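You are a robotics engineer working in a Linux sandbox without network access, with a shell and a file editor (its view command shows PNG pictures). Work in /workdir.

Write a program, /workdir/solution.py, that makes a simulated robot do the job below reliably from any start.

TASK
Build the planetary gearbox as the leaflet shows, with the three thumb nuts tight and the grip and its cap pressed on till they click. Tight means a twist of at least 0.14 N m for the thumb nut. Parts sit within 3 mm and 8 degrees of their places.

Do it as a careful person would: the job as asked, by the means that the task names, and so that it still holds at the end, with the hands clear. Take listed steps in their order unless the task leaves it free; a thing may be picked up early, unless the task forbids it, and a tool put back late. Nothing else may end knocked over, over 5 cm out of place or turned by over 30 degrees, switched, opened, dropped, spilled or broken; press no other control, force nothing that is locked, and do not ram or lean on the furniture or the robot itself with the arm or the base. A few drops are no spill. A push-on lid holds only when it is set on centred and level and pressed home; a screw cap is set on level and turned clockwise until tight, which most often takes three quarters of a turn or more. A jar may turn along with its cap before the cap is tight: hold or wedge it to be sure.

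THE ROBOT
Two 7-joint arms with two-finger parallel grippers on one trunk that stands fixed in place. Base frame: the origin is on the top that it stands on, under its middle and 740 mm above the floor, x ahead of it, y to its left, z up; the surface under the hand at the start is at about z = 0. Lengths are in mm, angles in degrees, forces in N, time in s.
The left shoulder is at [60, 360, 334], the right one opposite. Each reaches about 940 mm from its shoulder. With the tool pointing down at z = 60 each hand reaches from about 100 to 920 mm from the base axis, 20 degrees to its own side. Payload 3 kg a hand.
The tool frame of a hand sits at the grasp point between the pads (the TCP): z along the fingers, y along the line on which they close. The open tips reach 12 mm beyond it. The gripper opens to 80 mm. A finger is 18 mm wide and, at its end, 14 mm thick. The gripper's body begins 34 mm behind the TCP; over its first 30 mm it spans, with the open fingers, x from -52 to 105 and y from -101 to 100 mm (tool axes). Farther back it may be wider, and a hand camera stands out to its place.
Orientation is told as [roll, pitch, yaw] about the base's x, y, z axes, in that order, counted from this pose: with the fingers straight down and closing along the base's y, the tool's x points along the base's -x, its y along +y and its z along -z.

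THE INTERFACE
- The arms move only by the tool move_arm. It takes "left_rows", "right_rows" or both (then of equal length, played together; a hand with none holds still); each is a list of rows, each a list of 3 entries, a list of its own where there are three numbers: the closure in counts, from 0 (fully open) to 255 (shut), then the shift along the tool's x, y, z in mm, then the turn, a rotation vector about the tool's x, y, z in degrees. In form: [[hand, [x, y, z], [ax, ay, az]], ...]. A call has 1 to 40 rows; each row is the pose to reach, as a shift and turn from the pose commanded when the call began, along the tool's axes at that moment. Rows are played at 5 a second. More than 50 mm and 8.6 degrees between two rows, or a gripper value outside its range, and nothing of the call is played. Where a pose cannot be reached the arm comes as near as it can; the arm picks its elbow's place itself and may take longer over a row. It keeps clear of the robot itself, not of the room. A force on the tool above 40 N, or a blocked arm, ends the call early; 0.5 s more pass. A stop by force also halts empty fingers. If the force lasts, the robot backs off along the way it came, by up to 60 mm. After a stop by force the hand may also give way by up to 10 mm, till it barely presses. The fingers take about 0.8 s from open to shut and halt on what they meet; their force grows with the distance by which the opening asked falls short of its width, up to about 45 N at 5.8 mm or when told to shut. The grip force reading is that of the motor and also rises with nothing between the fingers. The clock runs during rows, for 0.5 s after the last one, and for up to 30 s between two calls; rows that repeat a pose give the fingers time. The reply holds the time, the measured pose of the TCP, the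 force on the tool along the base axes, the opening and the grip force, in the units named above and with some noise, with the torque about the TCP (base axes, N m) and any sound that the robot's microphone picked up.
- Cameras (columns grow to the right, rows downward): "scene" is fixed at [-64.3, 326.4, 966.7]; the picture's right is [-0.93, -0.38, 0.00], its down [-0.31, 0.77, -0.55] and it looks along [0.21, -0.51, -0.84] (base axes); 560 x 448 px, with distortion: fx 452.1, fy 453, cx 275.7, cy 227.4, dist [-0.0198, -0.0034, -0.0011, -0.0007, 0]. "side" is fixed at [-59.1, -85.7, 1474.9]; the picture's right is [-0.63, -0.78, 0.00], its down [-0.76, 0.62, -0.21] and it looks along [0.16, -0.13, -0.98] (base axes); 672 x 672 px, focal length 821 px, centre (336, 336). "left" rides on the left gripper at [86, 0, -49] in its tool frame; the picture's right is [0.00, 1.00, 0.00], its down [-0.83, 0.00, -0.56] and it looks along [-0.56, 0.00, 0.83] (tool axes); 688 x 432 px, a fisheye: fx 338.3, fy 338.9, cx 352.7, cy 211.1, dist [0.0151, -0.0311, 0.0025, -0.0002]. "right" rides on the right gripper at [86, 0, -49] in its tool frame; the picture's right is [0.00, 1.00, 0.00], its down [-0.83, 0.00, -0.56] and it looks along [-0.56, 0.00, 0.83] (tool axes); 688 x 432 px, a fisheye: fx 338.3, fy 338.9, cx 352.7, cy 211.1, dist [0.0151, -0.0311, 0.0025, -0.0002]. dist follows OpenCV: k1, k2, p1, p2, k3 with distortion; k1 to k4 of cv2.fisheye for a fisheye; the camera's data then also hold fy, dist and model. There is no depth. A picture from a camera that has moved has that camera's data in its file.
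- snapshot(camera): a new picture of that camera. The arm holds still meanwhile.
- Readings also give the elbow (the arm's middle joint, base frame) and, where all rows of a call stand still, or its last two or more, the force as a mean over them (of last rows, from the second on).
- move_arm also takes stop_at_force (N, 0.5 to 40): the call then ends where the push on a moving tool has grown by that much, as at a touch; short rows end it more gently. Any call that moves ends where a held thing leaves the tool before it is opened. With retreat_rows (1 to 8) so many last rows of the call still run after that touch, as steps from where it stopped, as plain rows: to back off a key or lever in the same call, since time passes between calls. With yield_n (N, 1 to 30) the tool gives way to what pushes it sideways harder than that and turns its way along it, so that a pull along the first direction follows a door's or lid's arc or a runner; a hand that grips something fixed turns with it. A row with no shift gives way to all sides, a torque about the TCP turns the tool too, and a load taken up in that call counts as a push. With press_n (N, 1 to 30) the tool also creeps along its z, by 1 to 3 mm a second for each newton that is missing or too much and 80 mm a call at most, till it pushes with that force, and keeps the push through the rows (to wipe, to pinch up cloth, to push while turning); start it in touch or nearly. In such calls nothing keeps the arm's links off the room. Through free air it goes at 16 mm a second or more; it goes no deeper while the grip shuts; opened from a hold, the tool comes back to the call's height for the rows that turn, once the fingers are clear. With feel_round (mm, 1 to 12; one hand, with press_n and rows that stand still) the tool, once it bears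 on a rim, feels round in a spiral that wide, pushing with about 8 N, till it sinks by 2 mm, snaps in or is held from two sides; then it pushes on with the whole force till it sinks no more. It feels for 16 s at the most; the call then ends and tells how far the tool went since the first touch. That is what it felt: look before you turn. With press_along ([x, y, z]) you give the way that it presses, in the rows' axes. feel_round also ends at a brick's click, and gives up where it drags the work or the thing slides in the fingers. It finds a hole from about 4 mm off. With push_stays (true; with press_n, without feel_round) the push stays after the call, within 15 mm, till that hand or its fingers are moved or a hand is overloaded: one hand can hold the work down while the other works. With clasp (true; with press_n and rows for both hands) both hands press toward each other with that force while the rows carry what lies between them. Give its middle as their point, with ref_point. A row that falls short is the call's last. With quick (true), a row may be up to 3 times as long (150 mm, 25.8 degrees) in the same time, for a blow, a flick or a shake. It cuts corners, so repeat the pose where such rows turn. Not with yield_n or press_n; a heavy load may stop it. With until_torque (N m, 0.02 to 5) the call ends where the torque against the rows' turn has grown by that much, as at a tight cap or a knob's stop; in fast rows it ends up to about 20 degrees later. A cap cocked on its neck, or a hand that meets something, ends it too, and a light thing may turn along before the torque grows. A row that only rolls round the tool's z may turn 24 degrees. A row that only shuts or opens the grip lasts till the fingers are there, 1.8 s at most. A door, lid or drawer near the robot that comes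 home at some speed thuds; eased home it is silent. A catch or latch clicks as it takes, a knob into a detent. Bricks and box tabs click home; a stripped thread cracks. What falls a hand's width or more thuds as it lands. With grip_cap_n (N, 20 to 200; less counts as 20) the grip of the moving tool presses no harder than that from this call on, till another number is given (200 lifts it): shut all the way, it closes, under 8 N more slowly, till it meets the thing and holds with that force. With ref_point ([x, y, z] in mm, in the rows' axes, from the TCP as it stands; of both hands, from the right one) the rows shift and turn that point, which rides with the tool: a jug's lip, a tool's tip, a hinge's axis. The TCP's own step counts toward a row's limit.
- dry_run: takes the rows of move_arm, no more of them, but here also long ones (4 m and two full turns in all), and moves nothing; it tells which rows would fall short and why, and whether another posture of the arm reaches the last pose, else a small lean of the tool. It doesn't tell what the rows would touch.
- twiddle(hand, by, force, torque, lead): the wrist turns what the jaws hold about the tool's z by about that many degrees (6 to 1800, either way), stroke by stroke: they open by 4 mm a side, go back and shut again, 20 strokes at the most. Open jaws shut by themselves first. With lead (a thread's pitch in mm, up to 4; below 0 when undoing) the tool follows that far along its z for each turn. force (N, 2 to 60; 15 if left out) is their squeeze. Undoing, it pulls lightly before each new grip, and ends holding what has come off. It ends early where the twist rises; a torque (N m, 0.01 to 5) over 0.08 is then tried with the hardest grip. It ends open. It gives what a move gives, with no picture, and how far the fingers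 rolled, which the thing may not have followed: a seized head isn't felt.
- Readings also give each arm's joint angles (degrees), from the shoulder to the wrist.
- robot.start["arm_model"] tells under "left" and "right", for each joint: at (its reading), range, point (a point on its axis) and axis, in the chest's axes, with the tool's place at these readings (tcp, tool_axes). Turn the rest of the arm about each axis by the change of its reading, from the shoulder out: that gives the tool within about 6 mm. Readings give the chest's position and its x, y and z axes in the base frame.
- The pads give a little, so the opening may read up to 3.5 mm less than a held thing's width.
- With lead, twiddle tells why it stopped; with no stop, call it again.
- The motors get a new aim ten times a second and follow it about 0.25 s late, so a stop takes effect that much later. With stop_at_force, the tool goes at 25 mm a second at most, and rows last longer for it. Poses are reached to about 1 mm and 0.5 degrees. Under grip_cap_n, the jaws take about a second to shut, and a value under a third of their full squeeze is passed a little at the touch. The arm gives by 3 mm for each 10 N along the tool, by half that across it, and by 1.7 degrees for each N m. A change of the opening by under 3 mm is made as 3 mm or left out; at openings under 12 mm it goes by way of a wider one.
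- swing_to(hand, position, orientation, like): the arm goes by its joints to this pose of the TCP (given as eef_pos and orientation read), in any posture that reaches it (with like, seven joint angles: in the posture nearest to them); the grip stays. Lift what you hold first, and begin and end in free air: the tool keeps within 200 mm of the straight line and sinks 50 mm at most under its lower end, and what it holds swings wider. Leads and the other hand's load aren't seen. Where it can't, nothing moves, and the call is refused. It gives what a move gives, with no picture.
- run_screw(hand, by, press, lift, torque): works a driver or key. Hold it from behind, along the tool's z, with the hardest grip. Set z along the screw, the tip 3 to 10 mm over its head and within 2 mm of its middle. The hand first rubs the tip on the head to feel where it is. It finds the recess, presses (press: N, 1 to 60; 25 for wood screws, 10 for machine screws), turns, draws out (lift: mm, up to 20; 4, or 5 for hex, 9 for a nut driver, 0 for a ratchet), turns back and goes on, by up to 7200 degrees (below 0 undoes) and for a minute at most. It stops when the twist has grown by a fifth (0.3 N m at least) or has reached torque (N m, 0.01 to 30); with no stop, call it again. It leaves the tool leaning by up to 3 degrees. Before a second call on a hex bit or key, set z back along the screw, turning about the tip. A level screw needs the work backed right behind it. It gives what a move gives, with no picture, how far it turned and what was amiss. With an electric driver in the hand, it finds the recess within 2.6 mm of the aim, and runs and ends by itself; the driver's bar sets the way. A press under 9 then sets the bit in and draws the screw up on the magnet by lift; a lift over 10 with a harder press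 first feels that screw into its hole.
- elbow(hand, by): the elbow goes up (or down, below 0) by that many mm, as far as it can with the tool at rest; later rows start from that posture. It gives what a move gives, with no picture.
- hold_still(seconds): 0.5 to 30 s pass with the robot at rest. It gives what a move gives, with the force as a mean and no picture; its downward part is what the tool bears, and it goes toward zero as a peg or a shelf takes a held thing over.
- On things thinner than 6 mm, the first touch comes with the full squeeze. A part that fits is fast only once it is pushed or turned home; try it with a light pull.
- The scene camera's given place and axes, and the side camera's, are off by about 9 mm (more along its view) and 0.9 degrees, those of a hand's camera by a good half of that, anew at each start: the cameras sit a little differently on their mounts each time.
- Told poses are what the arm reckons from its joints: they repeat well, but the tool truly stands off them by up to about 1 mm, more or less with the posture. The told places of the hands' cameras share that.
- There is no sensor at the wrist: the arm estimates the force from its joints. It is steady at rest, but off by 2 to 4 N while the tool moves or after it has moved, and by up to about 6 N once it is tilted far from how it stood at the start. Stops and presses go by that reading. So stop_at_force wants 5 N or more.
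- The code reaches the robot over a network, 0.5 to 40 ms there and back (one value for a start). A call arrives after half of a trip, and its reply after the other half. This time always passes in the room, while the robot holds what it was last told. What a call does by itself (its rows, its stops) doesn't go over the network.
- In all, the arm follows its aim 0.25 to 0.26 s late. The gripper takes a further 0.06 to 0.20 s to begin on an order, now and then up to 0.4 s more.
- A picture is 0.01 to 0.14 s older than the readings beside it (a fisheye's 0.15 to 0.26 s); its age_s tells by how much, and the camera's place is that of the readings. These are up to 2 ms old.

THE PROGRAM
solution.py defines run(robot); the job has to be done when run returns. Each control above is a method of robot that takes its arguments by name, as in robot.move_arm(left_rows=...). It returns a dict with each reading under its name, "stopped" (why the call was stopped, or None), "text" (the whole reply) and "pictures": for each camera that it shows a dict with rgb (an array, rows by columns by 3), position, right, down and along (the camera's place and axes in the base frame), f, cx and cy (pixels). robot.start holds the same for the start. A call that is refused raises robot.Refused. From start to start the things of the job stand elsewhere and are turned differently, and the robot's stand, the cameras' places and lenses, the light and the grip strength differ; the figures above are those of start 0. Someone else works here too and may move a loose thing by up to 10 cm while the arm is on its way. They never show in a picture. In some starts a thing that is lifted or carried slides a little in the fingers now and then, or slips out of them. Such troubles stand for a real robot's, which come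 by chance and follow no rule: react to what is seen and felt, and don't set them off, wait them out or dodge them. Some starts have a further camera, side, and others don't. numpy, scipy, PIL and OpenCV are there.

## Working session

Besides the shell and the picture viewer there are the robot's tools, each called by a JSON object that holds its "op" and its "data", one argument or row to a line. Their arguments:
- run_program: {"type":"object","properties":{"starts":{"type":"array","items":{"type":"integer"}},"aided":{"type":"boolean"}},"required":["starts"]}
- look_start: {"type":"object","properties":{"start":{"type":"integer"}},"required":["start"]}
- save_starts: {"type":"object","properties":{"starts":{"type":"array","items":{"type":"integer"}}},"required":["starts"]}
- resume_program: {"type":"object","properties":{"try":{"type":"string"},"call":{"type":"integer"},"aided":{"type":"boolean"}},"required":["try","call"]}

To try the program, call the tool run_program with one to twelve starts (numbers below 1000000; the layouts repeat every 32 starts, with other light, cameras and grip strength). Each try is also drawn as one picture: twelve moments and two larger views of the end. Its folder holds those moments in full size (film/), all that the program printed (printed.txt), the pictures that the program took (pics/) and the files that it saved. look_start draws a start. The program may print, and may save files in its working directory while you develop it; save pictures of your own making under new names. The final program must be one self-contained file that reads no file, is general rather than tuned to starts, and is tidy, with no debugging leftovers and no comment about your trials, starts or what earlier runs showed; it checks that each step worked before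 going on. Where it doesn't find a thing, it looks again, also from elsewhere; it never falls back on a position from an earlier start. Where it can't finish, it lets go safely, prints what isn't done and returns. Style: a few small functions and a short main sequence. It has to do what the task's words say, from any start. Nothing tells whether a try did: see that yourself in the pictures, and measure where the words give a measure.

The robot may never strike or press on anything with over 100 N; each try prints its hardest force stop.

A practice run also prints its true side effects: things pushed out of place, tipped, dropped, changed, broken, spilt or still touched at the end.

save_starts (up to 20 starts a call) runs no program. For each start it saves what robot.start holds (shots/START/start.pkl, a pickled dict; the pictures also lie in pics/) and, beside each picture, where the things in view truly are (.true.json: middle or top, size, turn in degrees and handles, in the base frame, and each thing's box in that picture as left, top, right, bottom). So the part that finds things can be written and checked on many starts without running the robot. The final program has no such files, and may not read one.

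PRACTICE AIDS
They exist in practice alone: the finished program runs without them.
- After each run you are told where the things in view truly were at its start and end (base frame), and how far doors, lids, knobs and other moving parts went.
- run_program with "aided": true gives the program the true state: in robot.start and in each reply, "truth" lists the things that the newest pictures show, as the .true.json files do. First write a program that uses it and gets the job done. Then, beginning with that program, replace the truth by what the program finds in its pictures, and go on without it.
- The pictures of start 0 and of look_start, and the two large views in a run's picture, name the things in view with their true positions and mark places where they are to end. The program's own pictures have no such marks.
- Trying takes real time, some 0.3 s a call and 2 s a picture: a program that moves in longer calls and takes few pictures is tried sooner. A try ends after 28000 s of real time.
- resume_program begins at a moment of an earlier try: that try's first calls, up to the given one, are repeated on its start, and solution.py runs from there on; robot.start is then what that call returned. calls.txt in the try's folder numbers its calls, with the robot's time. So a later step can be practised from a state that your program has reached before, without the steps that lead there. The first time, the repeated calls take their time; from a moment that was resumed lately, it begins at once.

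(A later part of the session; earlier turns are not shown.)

```bash
cd /workdir; ls dev runs | head -100; cat dev/mk.sh
```

```text
dev:
ba.py
cal23_left.pkl
cal23_right.pkl
cam.py
devlib.py
e1.py
e10.py
e11.py
e12.py
e13.py
e14.py
e15.py
e16.py
e17.py
e18.py
e19.py
e2.py
e20.py
e21.py
e3.py
e4.py
e5.py
e6.py
e7.py
e8.py
e9.py
guard.pkl
guard2.pkl
guardp.npy
lay.py
layouts.pkl
lib0.py
mk.sh
mont.py
off.py
ol.py
old
ovl.py
plan.py
plan.txt
plan1.txt
plan2.txt
plan3a.txt
plan3b.txt
prof.py
s1_basics.py
s2_room.py
s2b_parts.py
s3_arm.py
s4_sight.py
s5_bench.py
s6_work.py
sh.py
shapefit.py
t1.py
t10.py
t11.py
t12.py
t13.py
t14.py
t15.py
t16.py
t17.py
t18.py
t19.py
t2.py
t20.py
t21.py
t22.py
t23.py
t24.py
t25.py
t26.py
t27.py
t28.py
t29.py
t3.py
t30.py
t31.py
t32.py
t33.py
t34.py
t35.py
t36.py
t37.py
t38.py
t39.py
t4.py
t5.py
t6.py
t7.py
t8.py
t9.py
vis.py

runs:
003_start0
004_start23
005_start23
#!/bin/bash
cd /workdir/dev; cat s1_basics.py s2_room.py s2b_parts.py s3_arm.py s4_sight.py s5_bench.py s6_work.py "$@" > /workdir/solution.py
```

```bash
cd /workdir/dev; wc -l s*.py; cat s1_basics.py s2_room.py
```

```text
   83 s1_basics.py
   74 s2_room.py
  130 s2b_parts.py
  346 s3_arm.py
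  269 s4_sight.py
  226 s5_bench.py
  354 s6_work.py
   15 sh.py
   40 shapefit.py
 1537 total
"""Builds the planetary gearbox of the leaflet with two arms and their hand cameras.

Lengths are in mm and angles in degrees; a pose is a 4 x 4 matrix in the base frame.
"""
import contextlib
import copy
from dataclasses import dataclass

import cv2
import numpy as np
from scipy import ndimage
from scipy.optimize import least_squares
from scipy.spatial.transform import Rotation

UP = np.array([0.0, 0.0, 1.0])


class Trouble(Exception):
    """A step did not work out; it may be tried again."""


def frame(position=(0, 0, 0), rotvec=(0, 0, 0)):
    result = np.eye(4)
    result[:3, :3] = Rotation.from_rotvec(rotvec, degrees=True).as_matrix()
    result[:3, 3] = position
    return result


def about(point, rotvec):
    """A turn about a point."""
    return frame(point, rotvec) @ frame(-np.asarray(point))


def tool_pose(position, yaw=0.0, pitch=0.0, roll=0.0):
    """The tool's pose for an orientation as the robot tells it."""
    result = frame(position)
    result[:3, :3] = Rotation.from_euler("xyz", [roll, pitch, yaw], degrees=True).as_matrix() * [-1, 1, -1]
    return result


MOUNT = np.array([[0, -0.8269, -0.5623, 86], [1, 0, 0, 0], [0, -0.5623, 0.8269, -49], [0, 0, 0, 1]])


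def viewing_pose(eye, target, yaw):
    """The tool's pose that has its camera at the eye, looking at the target, turned by about that yaw."""
    along = np.subtract(target, eye) / length(np.subtract(target, eye))
    down = np.cross(along, polar(1, yaw + 90))
    down /= length(down)
    camera = frame(eye)
    camera[:3, :3] = np.transpose([np.cross(down, along), down, along])
    return camera @ np.linalg.inv(MOUNT)


def carry(pose, points):
    return np.asarray(points, float) @ pose[:3, :3].T + pose[:3, 3]


def polar(radius, angle, height=0.0):
    radius, angle, height = np.broadcast_arrays(radius, np.radians(angle), height)
    return np.stack([radius * np.cos(angle), radius * np.sin(angle), height], -1)


def bearing_of(vector):
    return np.degrees(np.arctan2(vector[..., 1], vector[..., 0]))


def tilt_of(pose):
    return np.degrees(np.arccos(np.clip(pose[..., 2, 2], -1, 1)))


def mismatch(poses, other):
    """About how far apart two poses are, counting a degree as a millimetre."""
    return np.abs((poses - other) * [60, 60, 60, 1]).max((-2, -1))


def wrap(angle, period=360.0):
    return (angle + period / 2) % period - period / 2


def length(vectors):
    return np.linalg.norm(vectors, axis=-1)


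# ---------------------------------------------------------------- what the arms must keep clear of

def chain(start, end, radius, count):
    """Balls (x, y, z, radius) in a row."""
    return np.c_[np.linspace(start, end, count), np.full(count, radius)]


def placed(balls, poses):
    """The balls as each of the poses carries them: an array [pose, ball, 4]."""
    centres = balls[:, :3] @ poses[:, :3, :3].transpose(0, 2, 1) + poses[:, None, :3, 3]
    return np.concatenate([centres, np.broadcast_to(balls[:, 3:], centres.shape[:2] + (1,))], -1)


def ball_gaps(balls, others):
    """For each ball, the gap to the nearest of the others."""
    squares = (balls[..., :3] ** 2).sum(-1)[..., None] + (others[:, :3] ** 2).sum(-1) \
        - 2 * balls[..., :3] @ others[:, :3].T
    return (np.sqrt(np.maximum(squares, 0)) - others[:, 3]).min(-1) - balls[..., 3]


def drum_gaps(balls, drums):
    """For each ball, the gap to the nearest of some upright drums (x, y, radius, height)."""
    beside = length(balls[..., None, :2] - drums[:, :2]) - drums[:, 2]
    above = balls[..., None, 2] - drums[:, 3]
    outside = np.hypot(np.maximum(beside, 0), np.maximum(above, 0))
    return (outside + np.minimum(np.maximum(beside, above), 0)).min(-1) - balls[..., 3]


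def box_gaps(balls, low, high):
    beyond = np.maximum(low - balls[..., :3], balls[..., :3] - high)
    return length(np.maximum(beyond, 0)) + np.minimum(beyond.max(-1), 0) - balls[..., 3]


MAST = np.vstack([chain((0, 0, 70), (-170, 0, 1000), 26, 36), chain((-69, 0, 92), (16, 0, 92), 26, 5)])
MAST_PLATE = np.array([[-95, -26, 103], [78, 26, 115]])
MAST_FOOT = [(-3, 0, 51, 53), (-3, 0, 40, 100)]
LEAFLET_SLOPE = np.array([-0.9, 0.0, 0.436])
LEAFLET_HEIGHT, LEAFLET_WIDTH = 265, 420
BACK_WALL, CLUTTER_FROM, CLUTTER_HEIGHT = 790, 620, 75

# Gaps are told in threes: to the furniture, to what stands on the table, and to the zones that the robot keeps out of.
LEAST_GAPS, AMPLE_GAPS, TRAVEL_GAPS = np.array([[0, 0, -3.5], [20, 9, 25], [35, 18, 18]])[..., None]


class Room:
    """The walls, the clutter along the table's far edge, the leaflet, the robot's fixed parts and what lies about."""

    def __init__(self, shoulders):
        self.wall = 650.0
        self.leaflet, self.leaflet_reach = frame((430, 0, 0)), 600.0
        self.drums = np.zeros((1, 4))
        self.feet, self.zones = np.array(MAST_FOOT), MAST
        for x, y, _ in shoulders:
            inward = y - 6 * np.sign(y)
            self.feet = np.vstack([self.feet, (x, y, 74, 60), (x, y, 64, 140), (x - 70, y, 96, 25), (x - 55, y, 80, 100)])
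            self.zones = np.vstack([self.zones, chain((x + 6, inward, 70), (x + 6, inward, 129), 96, 3),
                                    chain((x - 75, y, 72), (x - 35, (y + inward) / 2, 71), 94, 2),
                                    chain((x, y, 181), (x, y, 300), 70, 4)])

    def leaflet_gaps(self, points):
        depth, aside, height = np.moveaxis(carry(np.linalg.inv(self.leaflet), points), -1, 0)
        return np.maximum.reduce([LEAFLET_SLOPE[0] * depth + LEAFLET_SLOPE[2] * height,
                                  height - LEAFLET_HEIGHT, abs(aside) - self.leaflet_reach])

    def furniture_gaps(self, balls):
        x, y, z, radius = np.moveaxis(balls, -1, 0)
        clutter = np.maximum(CLUTTER_FROM - x, z - CLUTTER_HEIGHT)
        return np.minimum.reduce([BACK_WALL - x, self.wall - y, self.leaflet_gaps(balls[..., :3]), clutter]) - radius

    def table_gaps(self, balls):
        return np.minimum.reduce([3 * (balls[..., 2] - balls[..., 3]), box_gaps(balls, *MAST_PLATE),
                                  drum_gaps(balls, np.vstack([self.drums, self.feet]))])
```

```bash
cd /workdir/dev; cat s2b_parts.py s3_arm.py
```

```text
# ---------------------------------------------------------------- the parts, as sets of convex solids

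def block(x, y, z):
    return np.array(np.meshgrid(x, y, z), float).reshape(3, -1).T


def drum(*rims, at=(0, 0, 0)):
    """A round solid through these rims (radius, height)."""
    return np.vstack([polar(radius, np.arange(0, 360, 10), height) for radius, height in rims]) + at


def around(count, *solids):
    return [carry(frame(rotvec=360 * k / count * UP), solid) for k in range(count) for solid in solids]


def hoop(inner, outer, heights, count):
    return around(count, np.vstack([polar(r, np.array([-180, 0, 180]) / count, z) for r in (inner, outer) for z in heights]))


def tooth(*sections):
    """A gear's tooth through these sections (radius, half its width), from root to tip; both its ends are ridged."""
    flanks = [block([radius], (-half, half), (2.3, 11.6)) for radius, half in sections]
    return np.vstack(flanks + [block([sections[0][0], sections[1][0]], [0], (0, 14.2))])


@dataclass(eq=False)
class Kind:
    name: str
    hue: str
    solids: list
    radius: float
    height: float
    waist: float           # the height at which it shows widest from above
    blob: tuple            # the inner and outer radius of its colour there
    holds: tuple = ()      # the tool's poses for holding it, in its own frame
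    width: float = 0       # what the fingers span then
    period: float = 15     # it looks the same when turned by this
    trials: int = 1        # how many turns to try within the period; 1 for what is round
    rests: tuple = (0,)    # the heights at which its underside may lie
    drums: tuple = ()      # upright drums (x, y, radius, height) that enclose it
    hidden: tuple = ()     # solids that don't have its colour

    def __post_init__(self):
        self.drums = self.drums or [(0, 0, self.radius, self.height)]
        self.hull = np.vstack(self.solids + list(self.hidden))
        self.berth = max(16, 0.7 * self.radius)  # the room to leave between it and the posts when it is carried
        self.lift = 54 + self.berth


def from_above(*heights):
    return [tool_pose(height * UP) for height in heights]


GEAR = [drum((17, 0), (17, 14))] + around(12, tooth((16, 3.2), (21.2, 2.2), (23.8, 0.7)))
LUG = carry(frame(rotvec=45 * UP), block((80, 103.7), (-9.8, 9.8), (1, 4)))
LOBE = np.vstack([block([21], (-6.3, 6.3), (15.3, 26.4)), block([23.9], (-2.4, 2.4), (15.3, 26.4))])
SPOKE = drum((11.1, 18), (11.1, 26), at=(42, 0, 0)), drum((6.6, 0), (6.6, 18), at=(42, 0, 0)), block((0, 42), (-7.3, 7.3), (18, 26))

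PLATE = Kind("base plate", "black", [drum((85.5, 1), (85.5, 14.7))], 86, 15, 12, (0, 85))
BASE = Kind("base", "black", PLATE.solids + around(4, LUG), 104, 60, 12, (0, 85))
BEARING = Kind("bearing", "pink", hoop(6.1, 9.1, [7], 18), 11, 7, 7, (5, 9), from_above(8.5, 14), 22, rests=(15, 0),
               hidden=[drum((11, 0), (11, 7))])
SUN = Kind("sun gear", "yellow", GEAR + [drum((8.9, 14), (8.9, 32.5)), drum((5.9, 32), (5.9, 43.7), (4.9, 44.7))],
           24, 45, 9, (0, 20), from_above(28), 18, period=30, trials=6, drums=[(0, 0, 24, 14), (0, 0, 9, 45)])
PLANET = Kind("planet gear", "teal", GEAR + [drum((12.9, 14), (12.9, 23.8))], 24, 24, 11, (0, 20), from_above(27.5), 26, period=30, trials=6,
              drums=[(0, 0, 24, 14), (0, 0, 13, 24)])
RING = Kind("ring gear", "orange", hoop(67, 77, (0, 14.7), 36) + around(36, tooth((68, 4.5), (63.4, 2.7), (60.5, 1.2))),
            77, 15, 10, (64, 77), [tool_pose(polar(68.7, 5, 18), yaw) for yaw in (95, -85)], 16.7, period=10, trials=5,
            drums=[(x, y, 10, 15) for x, y, _ in polar(68.5, np.arange(0, 360, 10))])
BRIDGE = Kind("bridge", "white", [drum((17.1, 18), (17.1, 26))] + around(3, *SPOKE),
              53, 26, 25, (10, 17), [tool_pose((24.7, 0, 30.5), yaw) for yaw in (0, 180)], 14.6, period=120, trials=20,
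              drums=[(0, 0, 17, 26)] + [(x, y, 11, 26) for r in (24, 42) for x, y, _ in polar(r, [0, 120, 240])])
NUT = Kind("thumb nut", "yellow", [drum((11.9, 4), (12.4, 4.5), (12.4, 13.4), (11.9, 14)), drum((7.8, 0), (7.8, 5))],
           12.5, 14, 9, (0, 12), from_above(15.5), 24.6)
GRIP = Kind("grip", "red", [drum((23.1, 15.3), (23.1, 26.4)), drum((10, 0), (10, 16)), drum((6, 26), (6, 35))] + around(12, LOBE),
            24, 35, 22, (0, 23), from_above(28.5), 47.8, period=30, trials=6, drums=[(0, 0, 24, 27), (0, 0, 6, 35)])
CAP = Kind("cap", "black", [drum((10.9, 0), (10.9, 10.9), (7.4, 14.4))], 11, 15, 8, (0, 11), from_above(15.5), 22)
COUNTS = {RING: 1, BRIDGE: 1, GRIP: 1, SUN: 1, PLANET: 3, BEARING: 4, NUT: 3, CAP: 1}


@dataclass(eq=False)
class Part:
    kind: Kind
    pose: np.ndarray
    score: float = 1.0
    distance: float = 0.0  # from which it was seen
    askew: bool = False    # it is tipped, or lies on something

    @property
    def place(self):
        return self.pose[:2, 3]

    @property
    def heights(self):
        return carry(self.pose, self.kind.hull)[:, 2]

    def drums(self):
        if self.askew:
            return [(x, y, radius, z + radius) for x, y, z, radius in self.balls()]
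        return [(*carry(self.pose, (x, y, 0))[:2], radius, self.pose[2, 3] + height) for x, y, radius, height in self.kind.drums]

    def balls(self):
        balls = [(x, y, z, radius) for x, y, radius, height in self.kind.drums
                 for z in (0.6 * radius, max(height - radius, 0.6 * radius))]
        return placed(np.array(balls), self.pose[None])[0]


@dataclass(eq=False)
class Seat:
    kind: Kind
    pose: np.ndarray       # in the base's frame
    entry: float           # the height of the part's underside where it first meets something
    short: float = 0       # lowering ends this much above its place

    @property
    def release(self):
        return frame(self.short * UP) @ self.pose

    @property
    def lift(self):
        """From there up to where it is clear of the posts and all else."""
        return max(self.entry, 60) + self.kind.berth - self.release[2, 3]


POSTS = polar(42, [0, 120, 240])
SEATS = ([Seat(BEARING, frame(14.5 * UP), 22, 3.5)] + [Seat(BEARING, frame(post + 14.5 * UP), 60, 12) for post in POSTS]
         + [Seat(SUN, frame(13.7 * UP), 22)] + [Seat(PLANET, frame(post + 13.7 * UP, 15 * UP), 60) for post in POSTS]
         + [Seat(RING, frame(12 * UP), 28), Seat(BRIDGE, frame(21 * UP), 60)]
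         + [Seat(NUT, frame(post + 47.3 * UP), 60, 7.2) for post in POSTS]
         + [Seat(GRIP, frame(48 * UP), 59, 1.3), Seat(CAP, frame(74.8 * UP), 83, 1.3)])
# ---------------------------------------------------------------- one arm

HAND = np.vstack([chain((0, -77, -59), (0, 77, -59), 25, 7), chain((0, -75, -78), (0, 75, -78), 27, 5),
                  chain((-36, -8, -54), (-36, 8, -54), 18, 2), chain((-36, 0, -80), (0, 0, -115), 22, 2),
                  chain((40, 0, -85), (72, 0, -62), 10, 3), (94, 0, -60, 17), chain((0, 0, -245), (0, 0, -135), 47, 4)])
NO_LOAD = np.zeros((0, 4))
PARKED = np.array([0, -25, 0, 95, 0, 110, 0], float)
EASY = np.array([0, 10, 0, 130, 0, 40, 0], float)
POSTURES = [(swivel, 15 + 0.4 * abs(swivel), -swivel, 130, 0, 45) for swivel in (0, 25, -25, 55, -55, 85, -85)] \
    + [(10, 20, 0, 158, 148, 0), (-10, 20, 0, 158, -148, 0)]  # these two turn the wrist over, to reach near the arm's foot


def fingers(opening):
    pads = [chain((x, side * (opening / 2 + 7), 5), (x, side * (opening / 2 + 7), -8), 7, 2)
            for x in (-3, 3) for side in (-1, 1)]
    knees = [chain((0, side * (opening / 2 + 13), -19), (0, side * (opening / 2 + 17), -29), 11, 2) for side in (-1, 1)]
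    return np.vstack(pads + knees)


def hand_zone(opening):
    """The hand as the robot itself reckons it, to keep it off its own body."""
    return np.vstack([chain((0, -72, -58), (0, 72, -58), 32, 7), (85, 0, -70, 24.5), (-18, 0, -54, 36.5),
                      chain((0, -opening / 2 - 8, 2), (0, opening / 2 + 8, 2), 15, 2), chain((0, 0, -247), (0, 0, -135), 37, 4)])


def raised(tools, lift):
    """The tool's poses that much higher; a leaning tool also draws back along its fingers at first."""
    result = np.array(tools)
    result[..., :3, 3] += lift * UP - min(lift, 32) * result[..., :3, 2] * [1, 1, 0]
    return result


def tightness(gaps):
    """The cost of having only these gaps."""
    return 7 * (np.maximum(1 - gaps / AMPLE_GAPS, 0) ** 2).sum(0) + 2 * np.maximum(3 - gaps[2], 0)


class Kinematics:
    """The joints of one arm, and balls round its links."""

    def __init__(self, start, side):
        model, chest = start["arm_model"][side], np.array(start["chest position"])
        self.zero = np.array(model["at"])
        self.low, self.high = np.array(model["range"]).T
        self.points = point = np.array(model["point"]) + chest
        self.axes = axis = np.array(model["axis"]) / length(np.array(model["axis"]))[:, None]
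        self.tool = frame(np.array(model["tcp"]) + chest)
        self.tool[:3, :3] = Rotation.from_matrix(np.transpose(model["tool_axes"])).as_matrix()
        self.shoulder = point[0]
        forearm = axis[4] * np.sign(axis[4] @ (point[3] - point[4]))
        self.body = {0: chain(point[0] - 68 * axis[1], point[0] + 68 * axis[1], 60, 3),
                     1: chain(0.6 * point[0] + 0.4 * point[2], 0.15 * point[0] + 0.85 * point[2], 58, 3),
                     2: chain(point[3] - 55 * axis[3], point[3] + 55 * axis[3], 57, 3),
                     4: np.vstack([chain(point[4] + 300 * forearm, point[4] + 200 * forearm, 57, 3),
                                   chain(point[4] + 140 * forearm + 60 * axis[5], point[4] + 75 * axis[5], 48, 4),
                                   (*point[4], 50)])}

    def motions(self, postures):
        """How each link is carried away from the model's posture: an array [posture, joint, 4, 4]."""
        angles = np.radians(np.atleast_2d(postures) - self.zero)[..., None, None]
        cross = np.cross(np.eye(3), self.axes[:, None])
        turns = np.eye(3) + np.sin(angles) * cross + (1 - np.cos(angles)) * (cross @ cross)
        result = np.zeros(turns.shape[:2] + (4, 4))
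        result[..., :3, :3] = turns
        result[..., :3, 3] = self.points - np.einsum("njab,jb->nja", turns, self.points)
        result[..., 3, 3] = 1
        for joint in range(1, 7):
            result[:, joint] = result[:, joint - 1] @ result[:, joint]
        return result

    def tools(self, postures):
        return self.motions(postures)[:, 6] @ self.tool

    def links(self, postures):
        """Three balls each round the shoulder, upper arm and elbow, then those of the forearm: [posture, ball, 4]."""
        motions = self.motions(postures)
        return np.concatenate([placed(balls, motions[:, joint]) for joint, balls in self.body.items()], 1)

    def slack(self, postures):
        return np.minimum(postures - self.low, self.high - postures)

    def strain(self, postures):
        """Grows near the joints' limits and in twisted postures."""
        cramped = np.maximum([20, 20, 20, 14, 20, 25, 30] - self.slack(postures), 0) / 9
        return (cramped ** 2).sum(1) + (((postures - EASY) / [200, 120, 70, 400, 60, 200, 150]) ** 2).sum(1)

    def seeds(self, goal):
        """Postures of several kinds that point the arm toward the goal."""
        heading, yaw = self.axes[0, 2] * bearing_of(np.array([goal[:3, 3] - self.shoulder, -goal[:3, 0]]))
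        return [[heading + first, *middle, wrap(heading + first + middle[1] - middle[3] - yaw + 45) - 45]
                for first, *middle in POSTURES]

    def solve(self, goals, seeds):
        """Postures near the seeds for these tool poses, and whether each gets there."""
        postures = np.array(seeds, float)
        for _ in range(30):
            motions = self.motions(postures)
            tools = motions[:, 6] @ self.tool
            turn = Rotation.from_matrix(goals[:, :3, :3] @ tools[:, :3, :3].transpose(0, 2, 1)).as_rotvec()
            miss = np.c_[goals[:, :3, 3] - tools[:, :3, 3], 200 * turn]
            axes = np.einsum("njab,jb->nja", motions[..., :3, :3], self.axes)
            points = np.einsum("njab,jb->nja", motions[..., :3, :3], self.points) + motions[..., :3, 3]
            rates = np.concatenate([np.cross(axes, tools[:, None, :3, 3] - points), 200 * axes], -1)
            rates *= np.where(self.slack(postures) < 2.01, 0.2, 1.0)[..., None]
            normal = rates.transpose(0, 2, 1) @ rates + 30 * np.eye(6)
            step = np.degrees(rates @ np.linalg.solve(normal, miss[..., None]))[..., 0]
            step *= np.minimum(1, 25 / (np.abs(step).max(1, keepdims=True) + 1e-9))
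            postures = np.clip(postures + step, self.low + 2, self.high - 2)
        return postures, length(miss) < 0.3


class Arm(Kinematics):
    """Plans and makes the moves of one arm."""

    def __init__(self, robot, side, room):
        super().__init__(robot.start, side)
        self.robot, self.side, self.room = robot, side, room
        self.other = None
        self.reading = robot.start
        self.aim, self.closure = self.pose, 0      # what was last commanded
        self.hover = self.pose[2, 3]               # the height at which the last swing ended
        self.held = None                           # the part in the fingers, placed in the tool's frame
        self.mount, self.base = MOUNT, None        # the camera on the hand, and the base as this arm reckons it
        self.shunned, self.sounds = [], ""         # postures that did not work out, and what was heard
        self.random = np.random.default_rng(0)

    # ---- readings

    def sensed(self, name):
        return np.array(self.reading[f"{self.side}_{name}"], float)

    @property
    def posture(self):
        return self.sensed("joint angles")

    @property
    def opening(self):
        return float(self.sensed("grip_width"))

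    @property
    def pose(self):
        return tool_pose(self.sensed("eef_pos"), *self.sensed("orientation")[::-1])

    @property
    def has_lost(self):
        return self.held is not None and self.opening < 3

    @property
    def is_parked(self):
        return np.abs(self.posture - PARKED).max() < 10

    # ---- planning

    def hand_gaps(self, tools, opening, load=NO_LOAD):
        """The hand's three least gaps at each of these poses."""
        balls = placed(np.vstack([HAND, fingers(opening), load]), tools)
        return np.array([self.room.furniture_gaps(balls).min(1), self.room.table_gaps(balls).min(1),
                         ball_gaps(placed(hand_zone(opening), tools), self.room.zones).min(1)])

    def gaps(self, postures, opening, other_posture=PARKED, load=NO_LOAD):
        """The whole arm's three least gaps in each of these postures."""
        tools, links = self.tools(postures), self.links(postures)
        balls = np.concatenate([links, placed(HAND, tools)], 1)
        other = np.vstack([self.other.links(other_posture)[0], placed(HAND, self.other.tools(other_posture))[0]])
        own = length(balls[:, 14:, None, :3] - links[:, None, :6, :3]) - balls[:, 14:, None, 3] - links[:, None, :6, 3]
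        robot = [ball_gaps(balls, other).min(1) - 14, ball_gaps(links[:, 6:], self.room.zones).min(1), own.min((1, 2))]
        return np.minimum(self.hand_gaps(tools, opening, load), [
            self.room.furniture_gaps(links).min(1), self.room.table_gaps(links[:, 6:]).min(1), np.min(robot, 0)])

    def options(self, goals, opening=80, lift=0, costs=0.0):
        """Ways to stand at the goals while the other arm is parked, the best first:
        (cost, number of the goal, posture that much above it)."""
        goals, costs = np.array(goals), np.broadcast_to(costs, len(goals))
        gaps = self.hand_gaps(goals, opening)
        numbers = np.argsort(costs + tightness(gaps))
        numbers = numbers[(gaps[:, numbers] > LEAST_GAPS).all(0)][:300]
        if not len(numbers):
            return []
        for height in {min(lift, 15), min(lift, 32), min(lift, 50)}:
            gaps[:, numbers] = np.minimum(gaps[:, numbers], self.hand_gaps(raised(goals[numbers], height), opening))
        seeds = np.concatenate([self.seeds(goal) for goal in goals[numbers]])
        numbers = np.repeat(numbers, len(POSTURES))
        postures, reached = self.solve(goals[numbers], seeds)
        if not reached.any():
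            return []
        numbers, postures = numbers[reached], postures[reached]
        above, fine = self.solve(raised(goals[numbers], lift), postures)
        gaps = np.min([gaps[:, numbers], self.gaps(postures, opening), self.gaps(above, opening)], 0)
        fine &= (gaps > LEAST_GAPS).all(0)
        cost = costs[numbers] + np.maximum(self.strain(postures), self.strain(above)) + tightness(gaps) \
            + length(above - self.posture) / 300 + self.misgivings(above)
        return [(cost[k], numbers[k], above[k]) for k in np.argsort(cost) if fine[k]]

    def misgivings(self, postures):
        """A cost for being near a posture that did not work out, and for having the tool just as it was then."""
        tools = self.tools(postures)
        return sum(10 * (np.abs(postures - shunned).max(1) < 8) + 5 * (mismatch(tools, self.tools(shunned)) < 2)
                   for shunned in self.shunned)

    def is_free(self, stops):
        """Whether the way of the joints through these postures is clear; near its ends it may be as tight as they are."""
        postures = np.vstack([np.linspace(a, b, int(np.abs(b - a).max() / 3) + 3) for a, b in zip(stops, stops[1:])])
        load = self.held.balls() + (0, 0, 0, self.held.kind.radius / 3) if self.held else NO_LOAD
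        gaps = self.gaps(postures, self.opening, self.other.posture, load)
        tips = self.tools(postures)[:, :3, 3]
        need = np.minimum(*(gaps[:, [k]] - 2 + 0.1 * length(tips - tips[k]) for k in (0, -1)))
        return (gaps >= np.minimum(need, TRAVEL_GAPS)).all()

    def route(self, end):
        """Postures to go through on a clear way to the given one."""
        start = self.posture
        if self.is_free([start, end]):
            return [end]
        for spread in np.linspace(0, 1, 200):
            raised = [posture + (PARKED - posture) * [0, 1, 1, 1, 1, 1, 0] * self.random.uniform(0.03, 0.1 + spread)
                      + self.random.normal(0, 30 * spread, 7) for posture in (start, end)]
            first, second = np.clip(raised, self.low + 5, self.high - 5)
            for way in ([(first + second) / 2, end], [first, second, end]):
                if self.is_free([start] + way):
                    return way
        raise Trouble(f"the {self.side} arm has no clear way")

    # ---- moves

    def call(self, control, **arguments):
        """Runs one of the robot's controls; returns why it stopped early, if it did."""
        self.reading = getattr(self.robot, control)(**arguments)
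        self.sounds += self.reading.get("heard") or ""
        return self.reading["stopped"]

    def rows(self, poses):
        changes = np.linalg.inv(self.aim) @ np.array(poses)
        turns = Rotation.from_matrix(changes[:, :3, :3]).as_rotvec(degrees=True)
        rows = [[self.closure, change[:3, 3].tolist(), turn.tolist()] for change, turn in zip(changes, turns)]
        return {f"{self.side}_rows": rows}

    def poses_to(self, goal, step):
        change = np.linalg.inv(self.aim) @ goal
        shift, turn = change[:3, 3], Rotation.from_matrix(change[:3, :3]).as_rotvec(degrees=True)
        count = int(min(max(length(shift) / step, length(turn) / 8), 39)) + 1
        return [self.aim @ frame(share * shift, share * turn) for share in np.arange(1, count + 1) / count]

    def follow(self, poses, **options):
        stopped = self.call("move_arm", **self.rows(poses), **options)
        self.aim = self.pose if stopped else poses[-1]
        return stopped

    def check_arrival(self):
        """Raises Trouble if the last move was stopped or fell short."""
        if self.reading["stopped"] or mismatch(self.pose, self.aim) > 4:
            self.aim = self.pose
            raise Trouble(self.reading["stopped"] or f"the {self.side} arm fell short")

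    def go(self, goal, step=40.0, **options):
        """Goes straight to a pose, in rows of that length."""
        self.follow(self.poses_to(goal, step), **options)
        self.check_arrival()

    def retreat(self):
        """Goes up to the height from which it came down, or as near to that as it reaches."""
        rise = self.hover - self.aim[2, 3]
        if rise > 3:
            if self.follow([raised(self.aim, lift) for lift in np.linspace(0, rise, int(rise / 15) + 2)[1:]]):
                raise Trouble(self.reading["stopped"])
            with contextlib.suppress(Trouble):
                self.check_arrival()
            self.hover = self.aim[2, 3]

    def feel(self, goal, step, force):
        """Goes toward a pose till it meets something; returns whether it did."""
        stopped = self.follow(self.poses_to(goal, step), stop_at_force=force)
        if self.has_lost:
            raise Trouble(f"the {self.held.kind.name} has left the fingers")
        return bool(stopped)

    def way_down(self, goal, lift=0):
        """Poses from the hand's height down to a goal, or to that much above it."""
        top = max(self.aim[2, 3] - goal[2, 3], lift)
        lifts = np.linspace(top, lift, int((top - lift) / 15) + 2)
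        return self.poses_to(raised(goal, top), 15) + [raised(goal, height) for height in lifts[1:]]

    def can_follow(self, poses):
        return "fall short" not in self.robot.dry_run(**self.rows(poses))["text"]

    def hop(self, posture):
        """Goes to a near posture by the joints or, where the robot refuses that, by rows along the same way."""
        goal = self.tools(posture)[0]
        angles = Rotation.from_matrix(goal[:3, :3] * [-1, 1, -1]).as_euler("xyz", degrees=True)
        try:
            self.call("swing_to", hand=self.side, position=goal[:3, 3].tolist(), orientation=angles.tolist(),
                      like=posture.tolist())
            self.aim = goal
        except self.robot.Refused:
            poses = self.tools(np.linspace(self.posture, posture, 41)[1:])
            if not self.can_follow(poses):
                raise Trouble(f"the {self.side} arm can't take that way") from None
            self.follow(poses)
        self.hover = self.pose[2, 3]
        self.check_arrival()

    def swing(self, end):
        """Goes to a posture through free air, with the other arm parked."""
        if not self.other.is_parked and end is not PARKED:
            self.other.swing(PARKED)
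        for stop in self.route(end):
            start = self.posture
            for posture in np.linspace(start, stop, int(np.abs(stop - start).max() / 70) + 2)[1:]:
                self.hop(posture)

    def try_above(self, goal, posture):
        """Swings to a posture above a goal; tells whether it got there and could go on down."""
        try:
            self.swing(posture)
            if self.can_follow(self.way_down(goal)):
                return True
        except Trouble:
            if self.has_lost:
                raise
        self.shunned.append(posture)
        if self.reading["stopped"]:
            raise Trouble(self.reading["stopped"])
        return False

    def go_above(self, goals, opening=80, lift=0, costs=0.0):
        """Swings to the handiest of these poses, or that much above it, and returns its number."""
        for _ in range(6):
            for _, number, posture in self.options(goals, opening, lift, costs)[:1]:
                if self.try_above(goals[number], posture):
                    return number
        raise Trouble(f"the {self.side} arm can't get there")

    def grip(self, opening):
        self.closure = int(round(255 * (1 - opening / 80)))
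        self.follow([self.aim] * 3)

    def let_go(self, opening):
        self.held = None
        self.grip(opening)
        self.retreat()

    def look(self):
        self.call("hold_still", seconds=0.5)
        picture = self.robot.snapshot(camera=self.side)["pictures"][self.side]
        return View(picture, self.pose, self.mount, self.opening)
```

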